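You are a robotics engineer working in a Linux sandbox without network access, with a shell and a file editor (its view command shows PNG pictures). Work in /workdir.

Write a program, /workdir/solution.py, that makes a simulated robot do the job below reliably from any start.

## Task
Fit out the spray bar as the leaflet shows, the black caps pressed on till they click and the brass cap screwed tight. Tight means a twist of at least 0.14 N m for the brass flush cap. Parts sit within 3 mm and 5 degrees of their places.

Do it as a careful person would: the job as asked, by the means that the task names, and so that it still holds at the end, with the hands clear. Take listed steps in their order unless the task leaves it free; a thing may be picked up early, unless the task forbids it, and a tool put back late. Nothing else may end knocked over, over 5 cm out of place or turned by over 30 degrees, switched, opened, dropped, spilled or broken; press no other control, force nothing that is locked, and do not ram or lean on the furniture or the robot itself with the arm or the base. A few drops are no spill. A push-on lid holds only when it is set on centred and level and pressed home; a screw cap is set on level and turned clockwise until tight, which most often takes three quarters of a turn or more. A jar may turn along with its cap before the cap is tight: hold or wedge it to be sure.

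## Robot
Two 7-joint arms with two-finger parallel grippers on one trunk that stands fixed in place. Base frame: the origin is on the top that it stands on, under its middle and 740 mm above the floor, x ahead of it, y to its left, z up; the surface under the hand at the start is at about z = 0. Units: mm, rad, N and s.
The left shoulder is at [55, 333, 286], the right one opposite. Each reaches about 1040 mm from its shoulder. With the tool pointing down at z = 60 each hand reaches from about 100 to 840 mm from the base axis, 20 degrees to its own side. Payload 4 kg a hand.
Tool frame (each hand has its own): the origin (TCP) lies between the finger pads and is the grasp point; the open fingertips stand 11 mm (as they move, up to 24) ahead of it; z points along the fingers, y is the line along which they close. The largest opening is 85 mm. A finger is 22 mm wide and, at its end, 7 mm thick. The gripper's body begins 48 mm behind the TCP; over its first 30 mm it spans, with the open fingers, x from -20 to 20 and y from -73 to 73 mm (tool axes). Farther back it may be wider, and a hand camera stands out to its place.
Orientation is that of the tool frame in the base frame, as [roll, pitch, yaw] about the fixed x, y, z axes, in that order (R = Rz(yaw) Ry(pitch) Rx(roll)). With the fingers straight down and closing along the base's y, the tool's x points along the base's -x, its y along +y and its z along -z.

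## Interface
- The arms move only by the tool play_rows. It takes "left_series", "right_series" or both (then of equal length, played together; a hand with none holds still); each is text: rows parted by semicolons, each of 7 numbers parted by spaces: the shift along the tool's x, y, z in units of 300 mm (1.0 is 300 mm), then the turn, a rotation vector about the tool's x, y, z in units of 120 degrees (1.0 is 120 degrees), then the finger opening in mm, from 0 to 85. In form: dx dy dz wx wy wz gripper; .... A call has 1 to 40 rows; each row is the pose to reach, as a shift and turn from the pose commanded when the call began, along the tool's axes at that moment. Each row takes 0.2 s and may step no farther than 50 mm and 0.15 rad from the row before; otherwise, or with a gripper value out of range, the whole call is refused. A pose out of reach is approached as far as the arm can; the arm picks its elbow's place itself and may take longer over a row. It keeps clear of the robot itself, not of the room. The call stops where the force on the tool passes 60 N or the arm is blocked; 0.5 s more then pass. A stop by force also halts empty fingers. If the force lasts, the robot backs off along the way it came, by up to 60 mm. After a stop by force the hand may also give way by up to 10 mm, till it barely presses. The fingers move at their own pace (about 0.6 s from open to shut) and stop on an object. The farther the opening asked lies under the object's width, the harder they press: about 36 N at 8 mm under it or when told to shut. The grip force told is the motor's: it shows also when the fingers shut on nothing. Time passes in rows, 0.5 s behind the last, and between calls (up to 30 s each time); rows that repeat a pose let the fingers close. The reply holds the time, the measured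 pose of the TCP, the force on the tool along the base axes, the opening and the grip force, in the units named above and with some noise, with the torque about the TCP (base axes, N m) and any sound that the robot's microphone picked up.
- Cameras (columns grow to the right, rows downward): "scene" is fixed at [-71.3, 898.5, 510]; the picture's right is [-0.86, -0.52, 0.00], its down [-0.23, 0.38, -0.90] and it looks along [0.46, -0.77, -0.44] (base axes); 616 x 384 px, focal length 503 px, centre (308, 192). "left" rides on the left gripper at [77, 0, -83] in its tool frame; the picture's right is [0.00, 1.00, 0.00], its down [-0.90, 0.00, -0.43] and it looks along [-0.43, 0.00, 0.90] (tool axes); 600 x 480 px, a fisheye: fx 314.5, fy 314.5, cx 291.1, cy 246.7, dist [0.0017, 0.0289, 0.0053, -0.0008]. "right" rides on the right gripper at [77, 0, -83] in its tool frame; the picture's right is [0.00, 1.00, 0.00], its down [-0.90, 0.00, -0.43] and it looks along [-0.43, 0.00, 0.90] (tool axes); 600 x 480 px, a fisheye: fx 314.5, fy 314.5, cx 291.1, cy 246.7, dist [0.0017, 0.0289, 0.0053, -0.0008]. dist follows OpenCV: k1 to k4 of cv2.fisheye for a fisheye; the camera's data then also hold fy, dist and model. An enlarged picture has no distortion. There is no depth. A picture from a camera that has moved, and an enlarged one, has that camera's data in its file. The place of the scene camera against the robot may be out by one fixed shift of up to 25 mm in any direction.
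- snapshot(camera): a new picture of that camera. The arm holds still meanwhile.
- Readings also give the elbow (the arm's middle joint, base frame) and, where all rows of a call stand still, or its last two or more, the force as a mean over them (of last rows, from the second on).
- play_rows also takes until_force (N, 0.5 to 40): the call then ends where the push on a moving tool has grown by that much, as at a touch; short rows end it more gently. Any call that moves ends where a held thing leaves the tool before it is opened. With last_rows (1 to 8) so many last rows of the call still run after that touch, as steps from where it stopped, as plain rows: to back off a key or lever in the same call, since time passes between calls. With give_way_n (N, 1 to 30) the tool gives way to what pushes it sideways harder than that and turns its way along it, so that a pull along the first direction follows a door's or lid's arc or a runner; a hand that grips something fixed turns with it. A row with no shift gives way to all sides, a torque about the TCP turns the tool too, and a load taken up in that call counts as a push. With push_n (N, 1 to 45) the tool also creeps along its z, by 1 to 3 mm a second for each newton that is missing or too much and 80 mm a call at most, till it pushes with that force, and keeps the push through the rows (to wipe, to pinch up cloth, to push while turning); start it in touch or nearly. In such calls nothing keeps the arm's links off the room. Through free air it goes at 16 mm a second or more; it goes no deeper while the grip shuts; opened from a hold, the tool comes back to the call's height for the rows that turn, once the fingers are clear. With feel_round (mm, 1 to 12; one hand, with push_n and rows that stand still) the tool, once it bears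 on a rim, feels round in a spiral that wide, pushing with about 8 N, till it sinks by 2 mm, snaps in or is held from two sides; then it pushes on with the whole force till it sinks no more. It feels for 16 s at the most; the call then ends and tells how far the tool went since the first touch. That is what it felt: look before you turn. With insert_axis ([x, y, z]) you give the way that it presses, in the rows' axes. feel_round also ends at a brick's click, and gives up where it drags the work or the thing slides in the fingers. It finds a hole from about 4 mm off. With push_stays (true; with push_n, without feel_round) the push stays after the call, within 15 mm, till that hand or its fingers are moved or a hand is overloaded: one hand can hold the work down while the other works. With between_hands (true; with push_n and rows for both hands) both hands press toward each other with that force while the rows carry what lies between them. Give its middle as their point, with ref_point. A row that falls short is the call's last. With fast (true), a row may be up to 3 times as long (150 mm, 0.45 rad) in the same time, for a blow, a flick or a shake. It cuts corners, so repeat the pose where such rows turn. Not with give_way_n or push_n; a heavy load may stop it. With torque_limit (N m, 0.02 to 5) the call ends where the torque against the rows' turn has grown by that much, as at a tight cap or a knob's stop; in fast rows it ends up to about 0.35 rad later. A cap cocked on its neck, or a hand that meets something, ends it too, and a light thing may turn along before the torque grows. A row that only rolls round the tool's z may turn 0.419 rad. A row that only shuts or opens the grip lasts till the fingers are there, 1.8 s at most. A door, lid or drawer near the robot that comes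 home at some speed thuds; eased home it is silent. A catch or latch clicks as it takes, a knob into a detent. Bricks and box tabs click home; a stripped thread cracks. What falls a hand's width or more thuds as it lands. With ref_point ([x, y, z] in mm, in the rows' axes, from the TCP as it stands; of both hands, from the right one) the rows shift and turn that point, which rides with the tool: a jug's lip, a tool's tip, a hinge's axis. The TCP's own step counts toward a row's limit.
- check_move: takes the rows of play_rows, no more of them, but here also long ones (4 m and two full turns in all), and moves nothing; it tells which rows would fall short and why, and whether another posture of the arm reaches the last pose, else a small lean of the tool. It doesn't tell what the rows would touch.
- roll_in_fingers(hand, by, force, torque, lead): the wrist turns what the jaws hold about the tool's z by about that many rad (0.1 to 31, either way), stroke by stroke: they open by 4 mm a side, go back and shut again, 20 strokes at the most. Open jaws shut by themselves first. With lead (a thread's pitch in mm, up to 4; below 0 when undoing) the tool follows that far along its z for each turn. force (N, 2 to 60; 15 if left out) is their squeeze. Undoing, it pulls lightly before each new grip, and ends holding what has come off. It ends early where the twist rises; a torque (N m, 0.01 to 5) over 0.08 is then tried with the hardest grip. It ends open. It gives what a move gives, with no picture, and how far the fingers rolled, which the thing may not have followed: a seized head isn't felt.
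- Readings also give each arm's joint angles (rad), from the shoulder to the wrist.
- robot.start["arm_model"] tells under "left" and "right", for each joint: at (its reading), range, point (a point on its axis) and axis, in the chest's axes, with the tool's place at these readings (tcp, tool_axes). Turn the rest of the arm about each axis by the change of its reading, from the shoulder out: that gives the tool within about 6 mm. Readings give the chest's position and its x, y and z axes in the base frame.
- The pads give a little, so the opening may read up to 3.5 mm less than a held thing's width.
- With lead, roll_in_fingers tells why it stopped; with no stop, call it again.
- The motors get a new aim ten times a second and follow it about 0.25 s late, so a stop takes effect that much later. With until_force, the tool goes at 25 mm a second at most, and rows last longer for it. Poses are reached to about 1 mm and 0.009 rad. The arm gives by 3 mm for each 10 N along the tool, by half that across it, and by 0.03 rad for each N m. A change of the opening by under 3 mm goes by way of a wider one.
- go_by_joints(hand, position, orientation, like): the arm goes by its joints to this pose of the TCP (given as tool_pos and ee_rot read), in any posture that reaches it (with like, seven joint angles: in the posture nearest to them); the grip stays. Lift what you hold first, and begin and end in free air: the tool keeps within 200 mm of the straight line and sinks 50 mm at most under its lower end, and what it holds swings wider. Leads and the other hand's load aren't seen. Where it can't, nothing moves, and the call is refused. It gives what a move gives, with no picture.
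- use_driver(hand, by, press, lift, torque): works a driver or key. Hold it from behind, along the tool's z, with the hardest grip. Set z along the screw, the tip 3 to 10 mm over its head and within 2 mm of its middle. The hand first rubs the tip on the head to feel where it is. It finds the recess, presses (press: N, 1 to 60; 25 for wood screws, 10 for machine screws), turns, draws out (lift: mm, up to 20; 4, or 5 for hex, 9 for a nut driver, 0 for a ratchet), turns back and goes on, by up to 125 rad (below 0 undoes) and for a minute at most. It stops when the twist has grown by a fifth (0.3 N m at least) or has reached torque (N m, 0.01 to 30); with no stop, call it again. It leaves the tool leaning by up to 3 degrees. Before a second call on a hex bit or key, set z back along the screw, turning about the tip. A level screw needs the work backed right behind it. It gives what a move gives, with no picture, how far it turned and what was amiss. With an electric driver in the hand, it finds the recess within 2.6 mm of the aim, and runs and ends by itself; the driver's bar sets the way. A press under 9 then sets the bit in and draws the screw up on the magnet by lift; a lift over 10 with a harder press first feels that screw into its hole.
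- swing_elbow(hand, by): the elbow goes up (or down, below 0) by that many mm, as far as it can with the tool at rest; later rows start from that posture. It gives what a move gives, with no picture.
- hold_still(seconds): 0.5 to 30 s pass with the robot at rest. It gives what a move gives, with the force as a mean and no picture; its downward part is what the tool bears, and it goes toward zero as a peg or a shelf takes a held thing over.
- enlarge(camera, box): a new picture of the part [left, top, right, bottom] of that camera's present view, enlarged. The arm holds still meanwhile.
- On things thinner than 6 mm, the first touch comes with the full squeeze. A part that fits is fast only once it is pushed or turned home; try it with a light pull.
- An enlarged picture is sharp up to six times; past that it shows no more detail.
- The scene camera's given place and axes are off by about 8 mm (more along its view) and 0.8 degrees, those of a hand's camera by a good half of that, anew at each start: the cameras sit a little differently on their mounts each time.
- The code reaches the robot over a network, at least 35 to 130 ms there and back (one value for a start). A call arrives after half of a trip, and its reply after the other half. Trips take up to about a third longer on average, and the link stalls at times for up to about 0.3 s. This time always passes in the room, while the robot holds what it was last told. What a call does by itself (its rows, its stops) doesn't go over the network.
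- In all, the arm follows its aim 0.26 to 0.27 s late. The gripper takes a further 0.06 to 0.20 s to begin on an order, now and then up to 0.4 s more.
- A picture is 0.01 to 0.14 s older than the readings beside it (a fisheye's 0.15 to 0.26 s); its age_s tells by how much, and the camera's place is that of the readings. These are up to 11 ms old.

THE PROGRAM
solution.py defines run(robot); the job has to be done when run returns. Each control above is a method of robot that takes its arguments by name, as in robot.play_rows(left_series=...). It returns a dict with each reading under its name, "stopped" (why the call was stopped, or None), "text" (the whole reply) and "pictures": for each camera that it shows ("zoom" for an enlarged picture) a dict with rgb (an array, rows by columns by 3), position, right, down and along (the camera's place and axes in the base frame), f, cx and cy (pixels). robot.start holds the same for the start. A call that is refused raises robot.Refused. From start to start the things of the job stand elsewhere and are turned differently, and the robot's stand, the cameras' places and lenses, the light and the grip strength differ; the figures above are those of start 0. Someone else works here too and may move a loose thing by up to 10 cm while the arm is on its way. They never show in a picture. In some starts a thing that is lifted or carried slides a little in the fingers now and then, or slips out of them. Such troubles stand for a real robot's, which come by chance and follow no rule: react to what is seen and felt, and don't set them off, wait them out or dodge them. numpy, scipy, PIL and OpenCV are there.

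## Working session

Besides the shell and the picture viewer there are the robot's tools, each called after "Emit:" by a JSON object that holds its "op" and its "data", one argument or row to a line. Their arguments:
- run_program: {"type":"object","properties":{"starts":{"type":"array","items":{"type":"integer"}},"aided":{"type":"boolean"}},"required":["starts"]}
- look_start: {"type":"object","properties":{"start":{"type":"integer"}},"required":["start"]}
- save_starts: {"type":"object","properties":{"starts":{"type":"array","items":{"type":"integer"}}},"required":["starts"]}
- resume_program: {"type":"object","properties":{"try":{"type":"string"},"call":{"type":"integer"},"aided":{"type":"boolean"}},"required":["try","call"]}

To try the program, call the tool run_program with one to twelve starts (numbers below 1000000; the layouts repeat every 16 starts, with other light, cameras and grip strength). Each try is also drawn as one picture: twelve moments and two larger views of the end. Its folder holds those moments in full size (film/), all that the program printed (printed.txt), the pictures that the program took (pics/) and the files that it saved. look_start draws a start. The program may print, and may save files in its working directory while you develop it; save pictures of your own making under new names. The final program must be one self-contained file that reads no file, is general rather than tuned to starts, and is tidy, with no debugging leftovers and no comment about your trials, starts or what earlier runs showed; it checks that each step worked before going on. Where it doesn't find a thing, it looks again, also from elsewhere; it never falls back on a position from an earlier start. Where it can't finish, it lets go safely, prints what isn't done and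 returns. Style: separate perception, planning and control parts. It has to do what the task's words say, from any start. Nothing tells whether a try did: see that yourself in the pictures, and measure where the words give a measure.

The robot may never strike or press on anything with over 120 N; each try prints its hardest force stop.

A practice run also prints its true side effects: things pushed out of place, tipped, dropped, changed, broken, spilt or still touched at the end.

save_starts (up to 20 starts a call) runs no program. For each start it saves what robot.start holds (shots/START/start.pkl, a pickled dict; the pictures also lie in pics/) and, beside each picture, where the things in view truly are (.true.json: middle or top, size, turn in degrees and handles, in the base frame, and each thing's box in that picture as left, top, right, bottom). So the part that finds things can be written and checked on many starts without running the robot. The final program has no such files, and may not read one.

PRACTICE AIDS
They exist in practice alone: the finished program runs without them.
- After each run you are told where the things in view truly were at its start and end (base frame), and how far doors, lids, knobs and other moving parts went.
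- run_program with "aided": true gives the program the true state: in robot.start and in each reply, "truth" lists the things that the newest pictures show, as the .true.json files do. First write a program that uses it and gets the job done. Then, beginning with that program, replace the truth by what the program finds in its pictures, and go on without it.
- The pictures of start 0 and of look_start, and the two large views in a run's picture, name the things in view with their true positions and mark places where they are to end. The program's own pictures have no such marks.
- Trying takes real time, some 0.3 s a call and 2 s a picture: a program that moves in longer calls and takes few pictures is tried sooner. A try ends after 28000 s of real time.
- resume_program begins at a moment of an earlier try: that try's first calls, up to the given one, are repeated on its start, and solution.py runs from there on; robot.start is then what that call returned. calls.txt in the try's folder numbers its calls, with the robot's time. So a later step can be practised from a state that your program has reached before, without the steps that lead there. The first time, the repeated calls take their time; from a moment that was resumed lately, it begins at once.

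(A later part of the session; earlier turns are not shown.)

```bash
cd /workdir && sed -n 1,420p src/2_perception.py
```

```text
# ======================================================================================
# Perception: cameras, colours, the bar, the things around it and the parts
# ======================================================================================

def ramp(values, zero, one):
    return np.clip((values - zero) / (one - zero), 0, 1).astype(np.float32)


# How much a pixel looks like a thing, from log red/green (a), log green/blue (b) and log
# brightness (l), each taken against the table's.
LOOKS = {
    "strainer": lambda a, b, l: ramp(a, -0.2, -0.5) * ramp(b, -0.3, -0.1),
    "red tip": lambda a, b, l: ramp(a, 0.25, 0.7),
    "blue tip": lambda a, b, l: ramp(0.55 * a + 0.84 * b, -0.45, -0.75),
    "yellow tip": lambda a, b, l: ramp(b, 0.25, 0.7) * ramp(a, -0.3, -0.1),
    "brass cap": lambda a, b, l: ramp(b, 0.15, 0.45) * ramp(a, -0.3, -0.1),
    "black cap": lambda a, b, l: ramp(np.hypot(a, b), 0.75, 0.55)
    * np.maximum(ramp(l, -0.15, -0.45) * ramp(b, -0.04, -0.16), 0.5 * ramp(l, -0.55, -0.95)),
    "white": lambda a, b, l: ramp(b, -0.08, -0.18) * ramp(l, -0.6, -0.3) * ramp(a, -0.4, -0.25),
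    "table": lambda a, b, l: ramp(np.hypot(a, b), 0.2, 0.1) * ramp(l, -1.0, -0.7),
}
YELLOW_BEYOND_BRASS = 0.83


def log_colours(rgb):
    r, g, b = cv2.split(np.log(cv2.GaussianBlur(rgb.astype(np.float32), (0, 0), 0.8) + 4))
    return np.dstack([r - g, g - b, g])


def sample(image, pixels, outside=0.0):
    """The image's values at pixels of shape (..., 2)."""
    flat = np.asarray(pixels, np.float32).reshape(-1, 2)
    grid = np.vstack([flat, np.zeros((-len(flat) % 512 or 512, 2), np.float32)]).reshape(-1, 512, 2)
    values = cv2.remap(image, grid, None, cv2.INTER_LINEAR, borderValue=(outside,) * 4)
    return values.reshape(-1, *image.shape[2:])[:len(flat)].reshape(*np.shape(pixels)[:-1], *image.shape[2:])


class Camera:
    """What is learnt about a hand camera: how it sits on its mount and how it sees the table."""

    def __init__(self, picture):
        self.lens = {key: picture[key] for key in ("f", "fy", "cx", "cy", "dist", "model") if key in picture}
        self.size = np.array(picture["rgb"].shape[1::-1])
        self.mount = np.zeros(6)
        self.table_tints = []

    def learn_table(self, rgb):
        """Takes the commonest colour of a wide picture from above for the table's."""
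        colours = log_colours(rgb)[:len(rgb) // 2:3, ::3].reshape(-1, 3)
        colours = colours[colours[:, 2] > np.percentile(colours[:, 2], 30)]
        tint = np.array([np.median(colours[:, 0]), np.percentile(colours[:, 1], 70)])
        for _ in range(4):
            tint = np.median(colours[np.linalg.norm(colours[:, :2] - tint, axis=1) < 0.1, :2], axis=0)
        self.table_tints.append(tint)

    def sight(self, position, rotation):
        """The geometry of the wide picture that it would take from this pose of the tool."""
        right, down, along = (rotation @ CAMERA_AXES).T
        return Sight(dict(self.lens, position=position + rotation @ CAMERA_PLACE,
                          right=right, down=down, along=along), self.mount)


class Sight:
    """The geometry of one picture, corrected for how the camera sits on its mount."""

    def __init__(self, picture, mount):
        u, _, vt = np.linalg.svd(np.column_stack([picture[k] for k in ("right", "down", "along")]))
        self.given_axes, self.given_place = u @ vt, np.array(picture["position"], float)
        self.focal = np.array([picture["f"], picture.get("fy", picture["f"])])
        self.centre = np.array([picture["cx"], picture["cy"]]) - 0.5
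        self.dist = np.array(picture["dist"]) if picture.get("model") == "fisheye" else None
        self.tool_rotation = self.given_axes @ CAMERA_AXES.T
        self.tool_position = self.given_place - self.tool_rotation @ CAMERA_PLACE
        self.remount(mount)

    def remount(self, mount):
        self.place = self.given_place + self.given_axes @ mount[:3]
        self.axes = self.given_axes @ turn(mount[3:])

    def _bend(self, angle):
        return 1 + sum(k * angle ** (2 * i + 2) for i, k in enumerate(self.dist))

    def project(self, points):
        q = (points - self.place) @ self.axes
        if self.dist is None:
            return self.centre + self.focal * q[..., :2] / np.maximum(q[..., 2:], 1.0)
        r = np.linalg.norm(q[..., :2], axis=-1, keepdims=True) + 1e-9
        angle = np.minimum(np.arctan2(r, q[..., 2:]), 1.6)
        return self.centre + self.focal * q[..., :2] * angle * self._bend(angle) / r

    def rays(self, pixels):
        q = (pixels - self.centre) / self.focal
        if self.dist is None:
            return unit(np.concatenate([q, np.ones_like(q[..., :1])], -1)) @ self.axes.T
        angle = bent = np.linalg.norm(q, axis=-1, keepdims=True) + 1e-12
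        for _ in range(10):
            angle = bent / self._bend(angle)
        return np.concatenate([q * np.sin(angle) / bent, np.cos(angle)], -1) @ self.axes.T

    def on_plane(self, pixels, z):
        rays = self.rays(pixels)
        return self.place + rays * (z - self.place[2]) / np.minimum(rays[..., 2:], -1e-3)

    def scale(self, point):
        """Pixels per mm at the point."""
        return self.focal[0] / np.linalg.norm(point - self.place)

    def in_tool(self, points):
        return (points - self.tool_position) @ self.tool_rotation


class View(Sight):
    """A picture from a hand camera, with its hand's opening and the other hand's blocks."""

    def __init__(self, picture, camera, opening, other_hand=()):
        super().__init__(picture, camera.mount)
        self.rgb, self.camera, self.opening, self.other_hand = picture["rgb"], camera, opening, list(other_hand)
        self.size = np.array(self.rgb.shape[1::-1])
        self.tone = np.log(cv2.GaussianBlur(self.rgb.astype(np.float32), (0, 0), 0.7) + 14)
        colours = log_colours(self.rgb)
        tint = np.median(camera.table_tints, axis=0)
        on_table = np.linalg.norm(colours[..., :2] - tint, axis=2) < 0.1
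        brightness = np.percentile(colours[on_table, 2] if on_table.mean() > 0.1 else colours[..., 2], 70)
        self.colours = colours - np.r_[tint, brightness].astype(np.float32)
        self._looks = {}

    @cached_property
    def fingers(self):
        return self.hand_cover().astype(np.float32)

    def looks(self, kind):
        if kind not in self._looks:
            self._looks[kind] = LOOKS[kind](*cv2.split(self.colours))
        return self._looks[kind]

    def within(self, pixels, margin=0):
        return np.all((pixels >= margin) & (pixels <= self.size - 1 - margin), axis=-1)

    def cover(self, bodies, grow=0):
        """The pixels that convex bodies, given by their corners, take up."""
        mask = np.zeros(self.rgb.shape[:2], np.uint8)
        for body in bodies:
            if self.dist is None:
                parts = [body]
            else:
                # Straight edges bend in a fisheye, so the body is drawn as many small cells.
                parts = [body] if np.ptp(body, axis=0).max() < 70 else split_body(body)
            for points in parts:
                if ((points - self.place) @ self.axes[:, 2]).max() > 0:
                    pixels = np.clip(self.project(points), -3000, 3000)
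                    cv2.fillConvexPoly(mask, cv2.convexHull(pixels.round().astype(np.int32)), 1)
        return cv2.dilate(mask, disc(grow)) > 0

    def hand_cover(self, grow=0):
        blocks = finger_blocks(self.opening) + [PALM]
        return self.cover([b @ self.tool_rotation.T + self.tool_position for b in blocks], grow)

    def open_pixels(self, bodies=(), grow=3):
        """The pixels that show neither the hands, nor the lens's dark corners, nor these bodies."""
        rows, columns = np.indices(self.rgb.shape[:2])
        lit = np.hypot(columns - self.centre[0], rows - self.centre[1]) < 1.1 * self.focal[0]
        return lit & ~self.hand_cover(12) & ~self.cover(self.other_hand + list(bodies), grow)


def disc(radius):
    size = 2 * int(round(radius)) + 1
    return cv2.getStructuringElement(cv2.MORPH_ELLIPSE, (size, size))


def split_body(vertices, pieces=6):
    """Small triangles that make up the surface of a convex body."""
    steps = [(i, j) for i in range(pieces) for j in range(pieces - i)]
    cells = np.array([[(i, j), (i + 1, j), (i, j + 1)] for i, j in steps]
                     + [[(i + 1, j + 1), (i + 1, j), (i, j + 1)] for i, j in steps if i + j < pieces - 1]) / pieces
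    return [a + cell @ [b - a, c - a] for a, b, c in vertices[ConvexHull(vertices).simplices] for cell in cells]


# ---- The bar, the racks and the leaflet, found in plan views ----

class Plan:
    """A grid over the table on to which pictures are laid."""

    CELL = 4.0
    XS, YS = np.arange(-160, 900, CELL), np.arange(-800, 800, CELL)

    @classmethod
    def lay(cls, view, image, z):
        x, y = np.meshgrid(cls.XS, cls.YS, indexing="ij")
        return sample(image.astype(np.float32), view.project(np.dstack([x, y, np.full(x.shape, z)])))

    @classmethod
    def standing_out(cls, views, z, look=None):
        """-1 where any view shows the table in a cell; else up to +1 where one shows the look, or anything."""
        thing, table = 0, 0
        for view in views:
            seen = view.open_pixels()
            thing = np.maximum(thing, cls.lay(view, seen * (view.looks(look) if look else 1), z))
            table = np.maximum(table, cls.lay(view, seen * view.looks("table"), z))
        return thing * (1 - table) - table

    @classmethod
    def read(cls, plan, points):
        return sample(plan, (points[..., 1::-1] - [cls.YS[0], cls.XS[0]]) / cls.CELL)

    @classmethod
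    def best_match(cls, plan, patches, bearings):
        """The pose (x, y, bearing) at which a pattern fits the plan best, and its score up to 1.

        The pattern is made of rectangles (x0, x1, y0, y1, weight) in the thing's own axes.
        """
        points, weights = [], []
        for x0, x1, y0, y1, weight in patches:
            grid = corners(*(np.linspace(a, b, int(abs(b - a) / 3) + 2) for a, b in ((x0, x1), (y0, y1))), (0,))
            points.append(grid)
            weights.append(np.full(len(grid), weight / len(grid)))
        points, weights = np.vstack(points), np.concatenate(weights)
        weights /= np.abs(weights).sum()
        half = int(np.linalg.norm(points, axis=1).max() / cls.CELL) + 1
        best, start = -np.inf, None
        for bearing in bearings:
            kernel = np.zeros((2 * half + 1, 2 * half + 1), np.float32)
            cells = np.round(points @ about_z(bearing).T / cls.CELL).astype(int) + half
            np.add.at(kernel, (cells[:, 0], cells[:, 1]), weights)
            _, score, _, (j, i) = cv2.minMaxLoc(cv2.filter2D(plan, -1, kernel, borderType=cv2.BORDER_CONSTANT))
            if score > best:
                best, start = score, np.array([cls.XS[i], cls.YS[j], bearing])

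        def score_at(pose):
            return cls.read(plan, points @ about_z(pose[2]).T + pose * [1, 1, 0]) @ weights

        for step in (2.0, 1.0, 1.0, 0.5):
            start = max((start + d * step * [1, 1, 0.008] for d in corners(*[(-1, 0, 1)] * 3)), key=score_at)
        return start, score_at(start)


HALF_TURN = np.radians(np.arange(0, 180, 3))


def find_bar(views):
    """The bar from its row of six brass ports, or None. Its two ends are not told apart yet."""
    patches = []
    for x in (np.arange(6) - 2.5) * Bar.PITCH:
        patches += [(x - 9, x + 9, -9, 9, 1.0), (x - 9, x + 9, 22, 26, -0.25), (x - 9, x + 9, -26, -22, -0.25)]
    patches += [(x - 4, x + 4, -9, 9, -0.5) for x in (np.arange(5) - 2) * Bar.PITCH]
    found = []
    for view in views:
        brass = cv2.morphologyEx(view.looks("brass cap"), cv2.MORPH_CLOSE, disc(5))
        plan = Plan.lay(view, (2 * brass - 1) * view.open_pixels(), 56)
        found.append(Plan.best_match(plan, patches, HALF_TURN))
    pose, score = max(found, key=lambda f: f[1])
    return Bar(*pose) if score > 0.6 else None


def find_leaflet(views):
    """The pose of the leaflet's front edge, or None."""
    half = LEAFLET_WIDTH / 2
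    patches = [(-half + 2, half - 2, 2, 14, 1.5), (-half + 20, half - 20, 14, 110, 1.0), (-half, half, -14, -2, -1.5)]
    for side in (-1, 1):
        patches += [(side * (half + x0), side * (half + x1), y0, y1, weight) for x0, x1, y0, y1, weight in
                    ((-14, -2, 2, 20, 0.6), (2, 14, 0, 20, -0.6), (40, 80, 5, 40, -0.4))]
    pose, score = Plan.best_match(Plan.standing_out(views, 2), patches, np.radians(np.arange(-180, 1, 2)))
    return pose if score > 0.58 else None


def find_far_edge(views, leaflet):
    """The pose of the table's edge behind the leaflet; that of the leaflet's back if it is not seen."""
    plan = Plan.standing_out(views, 0)
    strip = corners(np.r_[-900:-220:6, 226:901:6], (3, 7, 12), (0,))

    def contrast(pose):
        beyond, before = (Plan.read(plan, strip * [1, side, 0] @ about_z(pose[2]).T + pose * [1, 1, 0]) for side in (1, -1))
        return np.mean(np.clip(beyond, 0, 1) * np.clip(-before, 0, 1) - np.clip(-beyond, 0, 1))

    def behind(depth, skew):
        return leaflet + depth * level(leaflet[2] + np.pi / 2) + [0, 0, skew]

    best = max((behind(depth, skew) for depth in range(180, 330, 3) for skew in np.arange(-0.2, 0.2, 0.008)), key=contrast)
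    return best if contrast(best) > 0.04 else behind(LEAFLET_DEPTH, 0)


def find_table(views, far_edge):
    """The table top as a solid: the rectangle of its colour that lies before the far edge."""
    plan = Plan.standing_out(views, 0)
    along, depth = np.arange(-1400, 1401, Plan.CELL), np.arange(0, -1000, -Plan.CELL)
    place = lambda points: points @ about_z(far_edge[2]).T + far_edge * [1, 1, 0]
    cells = Plan.read(plan, place(corners(along, depth, (0,)))).reshape(len(along), len(depth))

    def first_gap(lines):
        """How many of the lines pass before one that shows hardly any table."""
        table, other = (lines < -0.5).sum(1), (lines > 0.5).sum(1)
        return np.argmax(np.r_[(other > 15) & (table < 0.1 * other), True][30:]) + 29

    middle = len(along) // 2
    ends = along[middle - first_gap(cells[middle::-1, :150])], along[middle + first_gap(cells[middle:, :150])]
    near = depth[first_gap(cells[(along > ends[0]) & (along < ends[1])].T)]
    return Solid(place(corners(ends, (near, 0), (-100, 200))))


def find_racks(views, others):
    """The poses of the white racks, apart from the other solids."""
    length, width, height = RACK_SIZE
    x, y = length / 2, width / 2
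    patches = [(-x + 2, x - 2, -y + 2, y - 2, 2.0), (-x, x, y + 2, y + 10, -1.0), (-x, x, -y - 10, -y - 2, -1.0),
               (x + 2, x + 10, -y, y, -0.3), (-x - 10, -x - 2, -y, y, -0.3)]
    plan = Plan.standing_out(views, height, "white")
    cells = corners(Plan.XS, Plan.YS, (height - 1,))
    racks, taken = [], list(others)
    for _ in range(3):
        for solid in taken:
            plan[solid.distance(cells).reshape(plan.shape) < 3] = 0
        pose, score = Plan.best_match(plan, patches, HALF_TURN)
        if score < 0.55:
            break
        racks.append(pose)
        taken = [rack_solid(*pose)]
    return racks


def has_moved(view, surface, hidden_by):
    """Whether the table shows at points that lay on a white thing."""
    pixels = view.project(surface)
    seen = sample(view.open_pixels(hidden_by).astype(np.float32), pixels) > 0.99
    seen &= unit(surface - view.place)[:, 2] < -0.55
    return seen.sum() >= 8 and sample(view.looks("table"), pixels[seen]).mean() > 0.3


# ---- Calibrating a hand camera on the bar's ports ----

def port_scores(view, centre, shifts):
    """How well the rims of a port at the centre, shifted in the picture, lie on edges."""
    grey = view.tone[..., :2].mean(2)
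    slope = np.dstack([cv2.Sobel(grey, -1, 1, 0), cv2.Sobel(grey, -1, 0, 1)])
    total = 0
    for rim in Bar.PORT_RIMS:
        pixels = view.project(lathe([rim], 48) + centre)
        across = unit((np.roll(pixels, 1, 0) - np.roll(pixels, -1, 0))[:, ::-1] * [1, -1])
        total = total + np.sqrt(np.abs((sample(slope, pixels + shifts[:, None]) * across).sum(2))).mean(1)
    return total


def shift_grid(reach, step):
    steps = np.arange(-reach, reach + 1e-6, step)
    return corners(steps, steps, (0,))[:, :2]


def ports_in_view(view, bar, ports):
    outlines = {k: view.project(lathe([(11, 0)], 12) + bar.port(k)) for k in ports}
    return [k for k, pixels in outlines.items()
            if view.within(pixels, 4).all() and sample(view.fingers, pixels).max() == 0]


def measure_ports(view, bar, ports, reach):
    """{port: (pixel of its middle, strength of its rims)} for the ports in view."""
    ports = ports_in_view(view, bar, ports)
    if not ports:
        return {}
    scale = view.scale(bar.port(ports[len(ports) // 2]))
    shifts = shift_grid(reach * scale, 0.4 * scale)
    scores = {k: port_scores(view, bar.port(k), shifts) for k in ports}
    side = int(round(np.sqrt(len(shifts))))
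    together = sum(cv2.dilate(s.reshape(side, side), disc(reach)).ravel() for s in scores.values())
    near = np.linalg.norm(shifts - shifts[together.argmax()], axis=1) < max(0.7 * reach, 2.5) * scale
    found = {}
    for k in ports:
        fine = shifts[near][scores[k][near].argmax()] + shift_grid(0.4 * scale, 0.05 * scale)
        strengths = port_scores(view, bar.port(k), fine)
        found[k] = (view.project(bar.port(k)) + fine[strengths.argmax()], strengths.max())
    return found


def bore_depth(view, bar, port):
    """How much darker a port's middle is than its top ring; the flush port has no bore."""
    middle = sample(view.tone[..., 1], view.project(lathe([(1, -3), (3, -3)], 12) + bar.port(port)))
    ring = sample(view.tone[..., 1], view.project(lathe([(8.7, 0)], 24) + bar.port(port)))
    return np.median(ring) - np.median(middle)


def orient_bar(view, bar):
    """The bar with its inlet and its flush port told apart, from a view of all of it."""
    found = measure_ports(view, bar, range(1, 5), 14)
    if found:
        shift = np.mean([view.on_plane(pixel, Bar.PORT_TOP) - bar.port(k) for k, (pixel, _) in found.items()], axis=0)
        bar = Bar(*(bar.origin + shift)[:2], bar.bearing)
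    if bore_depth(view, bar, 5) > bore_depth(view, bar, 0):
        bar = Bar(*bar.origin[:2], bar.bearing + np.pi)
    return bar


def calibrate(views, bar, ports):
    """The camera's mount, the bar as this arm finds it, and the usual misfit in mm."""
    spread = np.array([4, 4, 10, 0.01, 0.01, 0.01])
    guess = np.r_[np.zeros(6), bar.origin[:2], bar.bearing]

    def misfits(x, marks):
        for view in views:
            view.remount(x[:6])
        centres = [Bar(*x[6:]).port(k) for k in range(6)]
        errors = [(v.project(centres[k]) - pixel) / v.scale(centres[k]) for v, k, pixel in marks]
        return np.r_[np.ravel(errors), 0.2 * x[:6] / spread]

    misfit = np.inf
    for reach, tolerance in ((16, 1.5), (8, 0.8), (4, 0.4), (1.6, 0.25)):
        misfits(guess, [])
        marks = [(view, k, pixel) for view in views
                 for k, (pixel, _) in measure_ports(view, Bar(*guess[6:]), ports, reach).items()]
        if len({id(mark[0]) for mark in marks}) < 3:
            return np.zeros(6), bar, np.inf
        fit = least_squares(misfits, guess, args=(marks,), loss="soft_l1", f_scale=tolerance, x_scale="jac")
        guess, misfit = fit.x, np.percentile(np.abs(fit.fun[:-6]), 80)
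    return guess[:6], Bar(*guess[6:]), misfit


# ---- Spotting parts in wide pictures ----

def blobs(mask):
    count, labels, stats, centres = cv2.connectedComponentsWithStats(mask.astype(np.uint8))
    return [(labels == i, centres[i], stats[i, cv2.CC_STAT_AREA]) for i in range(1, count)
            if stats[i, cv2.CC_STAT_AREA] >= 12]
```

```bash
cd /workdir && sed -n 420,820p src/2_perception.py
```

```text
            if stats[i, cv2.CC_STAT_AREA] >= 12]


def spot_parts(view, usable):
    """Parts among the pixels usable for their kind, each taken to stand upright on the table."""
    found = []

    def note(kind, pixel, height):
        spot = view.on_plane(pixel, height)
        if unit(spot - view.place)[2] < -0.45:
            found.append(Part(kind, spot * [1, 1, 0]))

    for kind in ("strainer", "red tip", "blue tip", "brass cap"):
        whole = cv2.morphologyEx(view.looks(kind), cv2.MORPH_CLOSE, disc(1)) > 0.5
        for blob, pixel, area in blobs(whole & usable[kind]):
            area = area / view.scale(view.on_plane(pixel, 15)) ** 2
            if not 90 < area < 1400:
                continue
            if kind == "brass cap" and np.percentile(view.colours[blob, 1], 75) > YELLOW_BEYOND_BRASS:
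                note("yellow tip", pixel, 12)
            else:
                note(kind, pixel, 23 if kind == "strainer" else 12)

    # A black cap is the core of a dark patch that, with its hole filled, is as thick as a cap and no larger.
    dark = (view.looks("black cap") > 0.6) & usable["black cap"]
    dark = binary_fill_holes(cv2.morphologyEx(dark.astype(np.uint8), cv2.MORPH_CLOSE, disc(2)))
    dark &= ~((view.looks("blue tip") > 0.9) & (view.colours[..., 2] > -1.6))
    depth = cv2.distanceTransform(dark.astype(np.uint8), cv2.DIST_L2, 5)
    rows, columns = np.nonzero(depth > 2)
    reach = np.linalg.norm(view.on_plane(np.c_[columns, rows].astype(float), 13) - view.place, axis=1)
    thickness = np.zeros(depth.shape, np.float32)
    thickness[rows, columns] = depth[rows, columns] * reach / view.focal[0]
    for blob, _, area in blobs(cv2.dilate((thickness > 8.5).astype(np.uint8), disc(2))):
        core = np.argwhere(blob & (thickness > 0.85 * thickness[blob].max()))[:, ::-1].mean(0)
        if thickness[blob].max() < 23 and area / view.scale(view.on_plane(core, 13)) ** 2 < 1500:
            note("black cap", core, 13)
    return found


# ---- Fitting a part's shape to close pictures ----

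Fit = namedtuple("Fit", "part quality")
Edges = namedtuple("Edges", "local pixels across on_outline")
PLAIN_FIT = 0.5


def part_edges(view, part, count):
    """Points on a part's outline and rims that the view can see, with their normals."""
    shape = part.shape
    hulls = []
    for piece in shape.pieces:
        pixels = view.project(part.place(piece))
        order = cv2.convexHull(pixels.astype(np.float32), returnPoints=False)[:, 0]
        sides = np.roll(pixels[order], -1, 0) - pixels[order]
        hulls.append((piece[order], pixels[order], np.linalg.norm(sides, axis=1), unit(sides[:, ::-1] * [1, -1])))
    spacing = max(hull[2].sum() for hull in hulls) / count
    local, across, on_outline = [], [], []
    for index, (points, _, lengths, normals) in enumerate(hulls):
        ends = np.r_[0, np.cumsum(lengths)]
        along = np.arange(spacing / 2, ends[-1], spacing)
        k = np.searchsorted(ends, along) - 1
        share = ((along - ends[k]) / lengths[k])[:, None]
        marks = points[k] * (1 - share) + np.roll(points, -1, 0)[k] * share
        pixels = view.project(part.place(marks))
        free = np.ones(len(marks), bool)
        for _, vertices, _, outward in hulls[:index] + hulls[index + 1:]:
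            free &= (pixels @ outward.T - (vertices * outward).sum(1)).max(1) > 0
        local.append(marks[free])
        across.append(normals[k][free])
        on_outline.append(np.full(free.sum(), index >= len(hulls) - len(shape.coloured)))

    eye = (view.place - part.foot) @ frame_along(part.axis)
    for radius, height in shape.rims:
        marks = lathe([(radius, height)], max(12, int(0.6 * count * radius / shape.radius)))
        pixels = view.project(part.place(marks))
        path = marks[:, None] + unit(eye - marks)[:, None] * np.arange(0.8, 36, 0.8)[:, None]
        inner = np.min([(pixels @ outward.T - (vertices * outward).sum(1)).max(1)
                        for _, vertices, _, outward in hulls], axis=0) < -0.7 * view.scale(part.middle)
        free = inner & ~shape.contains(path).any(1)
        local.append(marks[free])
        across.append(unit((np.roll(pixels, 1, 0) - np.roll(pixels, -1, 0))[:, ::-1] * [1, -1])[free])
        on_outline.append(np.zeros(free.sum(), bool))

    local, across, on_outline = np.vstack(local), np.vstack(across), np.concatenate(on_outline)
    points = part.place(local)
    pixels = view.project(points)
    between_pads = np.abs(view.in_tool(points)[:, 1]) < view.opening / 2 - 1
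    near_tool = np.linalg.norm(view.in_tool(part.middle)[:2]) < 40 and view.in_tool(part.middle)[2] < 45
    seen = view.within(pixels, 4) & ((sample(view.fingers, pixels) == 0) | (between_pads & near_tool))
    return Edges(local[seen], pixels[seen], across[seen], on_outline[seen])


def seek_edges(view, kind, edges, reach):
    """For each edge point, how many pixels out along its normal the picture's edge lies, and its strength."""
    pad = 4
    steps = np.arange(-np.ceil(2 * reach) - pad, np.ceil(2 * reach) + pad + 1) / 2
    line = edges.pixels[:, None] + steps[:, None] * edges.across[:, None]
    line = np.clip(line, 0, view.size - 1)
    tone, looks = sample(view.tone, line), sample(view.looks(kind), line)
    contrast = np.linalg.norm(tone[:, pad + 2:-pad + 2] - tone[:, pad - 2:-pad - 2], axis=2)
    fading = np.clip(looks[:, :-2 * pad] - looks[:, 2 * pad:], 0, 1) * edges.on_outline[:, None]
    steps = steps[pad:-pad]
    score = np.sqrt(contrast) * (0.4 + fading) * (1 - 0.25 * (steps / steps[-1]) ** 2)
    row, best = np.arange(len(score)), score[:, 1:-1].argmax(1) + 1
    before, peak, after = (score[row, best + i] for i in (-1, 0, 1))
    fraction = np.clip(0.5 * (before - after) / np.minimum(before - 2 * peak + after, -1e-6), -1, 1)
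    strength = ramp(contrast[row, best], 0.03, 0.15) * (peak >= np.maximum(before, after))
    return steps[best] + fraction / 2, strength


def nudged(part, change):
    """The part shifted by change[:3] and tilted about its middle by change[3:]."""
    axis = unit(frame_along(part.axis) @ np.r_[change[3:], 1])
    return Part(part.kind, part.middle + change[:3] - axis * part.shape.length / 2, axis)


def refine(views, part, prior, reaches=(2.5, 1.6, 1.0, 0.7, 0.6)):
    """Draws a part's edges on to those of the pictures. prior(part) gives what is known
    beforehand, as deviations in units of their spread."""
    for reach in reaches:
        marks = []
        for view in views:
            edges, scale = part_edges(view, part, 70), view.scale(part.middle)
            if len(edges.local):
                offsets, strength = seek_edges(view, part.kind, edges, max(reach * scale, 1.5))
                noise = np.hypot(0.5, 2.0 / scale) * max(1, reach)
                marks.append((view, edges, edges.pixels + offsets[:, None] * edges.across, strength, scale, noise))
        if not marks:
            return part
        start, basis = part, frame_along(part.axis)

        def misfits(change):
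            moved = nudged(start, change)
            spin = np.cross(start.axis, moved.axis)
            axes = turn(spin) @ basis
            return [((v.project(e.local @ axes.T + moved.foot) - target) * e.across).sum(1) / scale
                    for v, e, target, _, scale, _ in marks], prior(moved)

        change = np.zeros(5)
        flat = lambda pair: np.concatenate(pair[0] + [pair[1]])
        base = misfits(change)
        slopes = np.column_stack([(flat(misfits(d)) - flat(base)) / d.sum() for d in np.diag([0.1] * 3 + [0.005] * 2)])
        noise = np.concatenate([np.full(len(m[3]), m[5]) for m in marks])
        strength = np.concatenate([m[3] for m in marks])
        for _ in range(4):
            errors = (flat(base) + slopes @ change)[:len(noise)]
            weights = np.r_[np.sqrt(strength / (1 + (errors / (0.4 * noise)) ** 2)) / noise, np.ones(len(base[1]))]
            change = -np.linalg.lstsq(slopes * weights[:, None], flat(base) * weights, rcond=None)[0]
        part = nudged(start, change)
    return part


def fit_quality(view, part):
    """From 0 to 1: how well the part's edges and its colour agree with the picture."""
    edges, scale = part_edges(view, part, 70), view.scale(part.middle)
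    if len(edges.local) < 20:
        return 0.0
    offsets, strength = seek_edges(view, part.kind, edges, max(1.0 * scale, 2.5))
    on_edge = np.mean(strength * ramp(np.abs(offsets), max(0.7 * scale, 1.6), max(0.3 * scale, 0.8)))
    body = view.cover([part.place(piece) for piece in part.shape.coloured]) & (view.fingers == 0)
    coloured = view.looks(part.kind)[body].mean() if body.any() else 0.0
    return float(on_edge * ramp(coloured, 0.15, 0.6))


def slide_on_to_colour(view, part, reach):
    """The pixel shift that lays the part best on its colour, and how well it lies there."""
    scale = view.scale(part.middle)
    half = 2 * int(part.shape.length + reach)
    grid = np.dstack(np.meshgrid(*[np.arange(-half, half + 1)] * 2))
    centre = view.project(part.middle)
    picture = sample((view.looks(part.kind) - 0.5) * (view.fingers == 0), centre + grid * scale / 2)
    size = 4 * int(part.shape.length) + 1
    body = np.zeros((size, size), np.uint8)
    for piece in part.shape.coloured:
        pixels = (view.project(part.place(piece)) - centre) * 2 / scale + size // 2
        cv2.fillConvexPoly(body, cv2.convexHull(pixels.round().astype(np.int32)), 1)
    pattern = (1.6 * body - 0.6 * cv2.dilate(body, disc(5))).astype(np.float32)
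    scores = cv2.matchTemplate(picture.astype(np.float32), pattern, cv2.TM_CCORR)
    _, best, _, at = cv2.minMaxLoc(scores)
    return (np.array(at) - (len(scores) - 1) / 2) * scale / 2, 2 * best / np.abs(pattern).sum()


def resting_prior(start, height_spread, tilt_spread):
    """A part keeps the height and the slope of the resting pose that it started from."""
    def prior(part):
        if abs(start.axis[2]) > 0.9:
            tilt = (part.axis - start.axis)[:2]
        else:
            tilt = (part.axis - start.axis)[2:] / 3
        return np.r_[(part.middle - start.middle) / [30, 30, height_spread], tilt / tilt_spread]
    return prior


def fit_resting_part(view, kind, spot, floor=0.0, reach=14):
    """The best fits, best first, of a part that rests near the spot at about the floor's height."""
    starts = []
    for part in resting_poses(kind, spot, np.arange(16) * np.pi / 8):
        part = part.moved(np.eye(3), UP * floor)
        shift, score = slide_on_to_colour(view, part, reach)
        moved = view.on_plane(view.project(part.middle) + shift, part.middle[2]) - part.middle
        starts.append((score, part.moved(np.eye(3), moved)))
    best = max(score for score, _ in starts)
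    chosen = starts[:2] + sorted(starts[2:], key=lambda s: -s[0])[:6]
    fits = []
    for score, start in chosen:
        if score > best - 0.25:
            part = refine([view], start, resting_prior(start, 3.0, 0.01))
            fits.append(Fit(part, fit_quality(view, part)))
    return sorted(fits, key=lambda fit: -fit.quality)


def fit_held_part(view, expected):
    """The fit of a part between the pads, which may have slid or swung from where it is expected."""
    tool = view.tool_rotation

    def prior(part):
        shift, tilt = (part.middle - expected.middle) @ tool, (part.axis - expected.axis) @ tool
        return np.r_[shift[[0, 2]] / 2.5, view.in_tool(part.middle)[1] / 0.5, tilt[1] / 0.01, tilt[[0, 2]] / 0.1]

    starts = []
    for swing in np.radians([0, -8, 8, -17, 17, -28, 28, -40, 40]):
        axis = turn(tool[:, 1] * swing) @ expected.axis
        part = Part(expected.kind, expected.middle - axis * expected.shape.length / 2, axis)
        shift, score = slide_on_to_colour(view, part, 10)
        ray = view.rays(view.project(part.middle) + shift)
        across = ray * ((part.middle - view.place) @ ray) + view.place - part.middle
        starts.append((score, part.moved(np.eye(3), tool[:, [0, 2]] @ (across @ tool)[[0, 2]])))
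    fits = []
    for start in [expected] + [part for _, part in sorted(starts, key=lambda s: -s[0])[:3]]:
        part = refine([view], start, prior, (1.5, 1.2, 1.0, 0.7, 0.6, 0.5))
        fits.append(Fit(part, fit_quality(view, part)))
    best = max(fits, key=lambda fit: fit.quality)
    return fits[0] if fits[0].quality > best.quality - 0.03 else best


def two_view_fit(views, part, floors):
    """The part as all the views place it; it is set on a floor if it plainly rests there."""
    def loose(other):
        return np.r_[(other.middle - part.middle) / 10, (other.axis - part.axis) / 0.15]

    free = refine(views, part, loose) if len(views) > 1 else part
    if min(fit_quality(view, free) for view in views) < PLAIN_FIT - 0.15:
        free = part
    bearing = np.arctan2(free.axis[1], free.axis[0])
    for floor in floors:
        for rest in resting_poses(part.kind, free.middle, [bearing]):
            rest = rest.moved(np.eye(3), UP * floor)
            if abs(rest.middle[2] - free.middle[2]) < 3 and rest.axis @ free.axis > np.cos(0.12):
                return refine(views[-1:], rest, resting_prior(rest, 0.03, 0.001), (2.0, 1.0, 0.6))
    return free


def locate(views, kinds, spot, floors):
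    """The fit of the part near the spot: found in the last view, made exact with all of them."""
    fits = [fit for kind in kinds for floor in floors for fit in fit_resting_part(views[-1], kind, spot, floor)]
    best = max(fits, key=lambda fit: fit.quality)
    return Fit(two_view_fit(views, best.part, floors), best.quality)


def follow_held_part(view, expected):
    """Where the part between the pads now is, or None if it can't be made out.

    The picture tells its distance poorly, so that is kept unless the part has plainly slid.
    """
    fit = fit_held_part(view, expected)
    if fit.quality < PLAIN_FIT - 0.1:
        return None
    ray = unit(expected.middle - view.place)
    shift = fit.part.middle - expected.middle
    across = shift - ray * (shift @ ray)
    if np.linalg.norm(across) < 1.0 and abs(shift @ ray) < 3 and fit.part.axis @ expected.axis > np.cos(0.07):
        return expected.moved(np.eye(3), across)
    return fit.part


def fit_on_port(view, expected):
    """The fit of a part that should stand on a port: its place is known better than its height."""
    def prior(part):
        return np.r_[(part.foot - expected.foot) / [0.15, 0.15, 4.0], part.axis[:2] / 0.02]

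    parts = [refine([view], expected.moved(np.eye(3), UP * lift), prior) for lift in (0, 4, 9)]
    return max((Fit(part, fit_quality(view, part)) for part in parts), key=lambda fit: fit.quality)


# ---- What is known about the table ----

def lookalikes(kind):
    """The kinds that a wide picture may mistake for each other."""
    golden = ("yellow tip", "brass cap")
    return golden if kind in golden else (kind,)


def apart(a, b):
    return np.linalg.norm((a.middle - b.middle)[:2])


class Scene:
    """The bar, the things around it, the loose parts and the parts that have been fitted."""

    def __init__(self):
        self.bar, self.leaflet, self.table = None, None, None
        self.wall, self.racks = [], []
        self.loose = {}
        self.false_alarms = []
        self.fitted = [[] for _ in range(6)]

    def furniture(self):
        solids = [rack_solid(*pose) for pose in self.racks] + ROBOT_SOLIDS
        if self.leaflet is not None:
            solids.append(leaflet_solid(*self.leaflet))
        return solids

    def solids(self, but_part=None, but_port=None):
        solids = self.furniture() + self.wall + [part.solid for part in self.loose if part is not but_part]
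        if self.bar is not None:
            solids += [self.bar.body, self.bar.inlet] + self.bar.feet
            for k in range(6):
                if k != but_port:
                    solids += [self.bar.ports[k]] + [part.solid for part in self.fitted[k]]
        return solids

    def floors(self, spot):
        """The heights of the surfaces on which a part near the spot may rest."""
        tops = [(rack_solid(*pose), RACK_SIZE[2]) for pose in self.racks]
        tops += [(solid, solid.high[2]) for solid in [self.bar.body] + self.bar.feet]
        return [0.0] + [z for solid, z in tops if solid.distance(np.array([[*spot[:2], 3.0]]))[0] < 3]

    def find_tall_things(self, views):
        leaflet = find_leaflet(views)
        if leaflet is not None:
            far_edge = find_far_edge(views, leaflet)
            self.leaflet, self.wall, self.table = leaflet, [wall_solid(*far_edge)], find_table(views, far_edge)

    def survey(self, views):
        """Finds the leaflet, the wall, the racks and the parts anew."""
        for view in views:
            view.remount(view.camera.mount)
        self.find_tall_things(views)
        self.racks = []
        self.racks = find_racks(views, self.furniture() + [self.bar.body])
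        self.false_alarms = []
        for view in views:
            self.update_parts(view)

    def furniture_has_moved(self, view):
        hidden_by = [solid.vertices for solid in ROBOT_SOLIDS]
        surfaces = [corners(np.linspace(-108, 108, 10), (-10, 10), (RACK_SIZE[2],)) @ about_z(a).T + [x, y, 0]
                    for x, y, a in self.racks]
        if self.leaflet is not None:
            x, y, a = self.leaflet
            surfaces.append(corners(np.linspace(-195, 195, 14), (12,), (20,)) @ about_z(a).T + [x, y, 0])
        return any(has_moved(view, surface, hidden_by) for surface in surfaces)

    def usable_pixels(self, view):
        """For each kind, the pixels in which nothing known could be mistaken for it."""
        hiding = ROBOT_SOLIDS + [part.solid for stack in self.fitted for part in stack]
        if self.leaflet is not None:
            hiding = hiding + [leaflet_solid(*self.leaflet)]
        usable = dict.fromkeys(SHAPES, view.open_pixels([solid.vertices for solid in hiding], 4))
        brass = view.cover([solid.vertices for solid in self.bar.ports + [self.bar.inlet]], 3)
        dark = view.cover([solid.vertices for solid in self.bar.feet + [self.bar.tube]], 1)
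        for kind, mask in (("brass cap", brass), ("yellow tip", brass), ("black cap", dark)):
            usable[kind] = usable[kind] & ~mask
        return usable

    def is_plausible(self, part):
        on_table = self.table is None or self.table.distance(part.middle[None])[0] < -18
        return on_table and not any(apart(part, alarm) < 15 and alarm.kind == part.kind for alarm in self.false_alarms)

    def update_parts(self, view):
        """Merges what a wide picture shows into the loose parts, each kept with its likely error."""
        def error(part):
            ray = part.middle - view.place
            return 0.01 * np.linalg.norm(ray) / unit(ray)[2] ** 2

        usable = self.usable_pixels(view)
        blocked = view.cover([self.bar.body.vertices] + [rack_solid(*pose).vertices for pose in self.racks])
        spotted = [part for part in spot_parts(view, usable) if self.is_plausible(part)]
        for known, known_error in list(self.loose.items()):
            twins = [part for part in spotted if part.kind in lookalikes(known.kind)
                     and apart(part, known) < 14 + error(known) + known_error]
            if twins:
                twin = min(twins, key=lambda part: apart(part, known))
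                spotted.remove(twin)
                if error(twin) < 1.2 * known_error or apart(twin, known) > 4 + 2 * error(twin):
                    self.replace(known, twin, error(twin))
            elif error(known) < 8:
                pixels = view.project(known.solid.vertices)
                if sample((usable[known.kind] & ~blocked).astype(np.float32), pixels).min() > 0.99:
                    del self.loose[known]
        self.loose.update({part: error(part) for part in spotted})

    def replace(self, old, new, error):
        self.loose.pop(old, None)
        self.loose[new] = error

    def dismiss(self, part):
        self.loose.pop(part, None)
        self.false_alarms.append(part)
```

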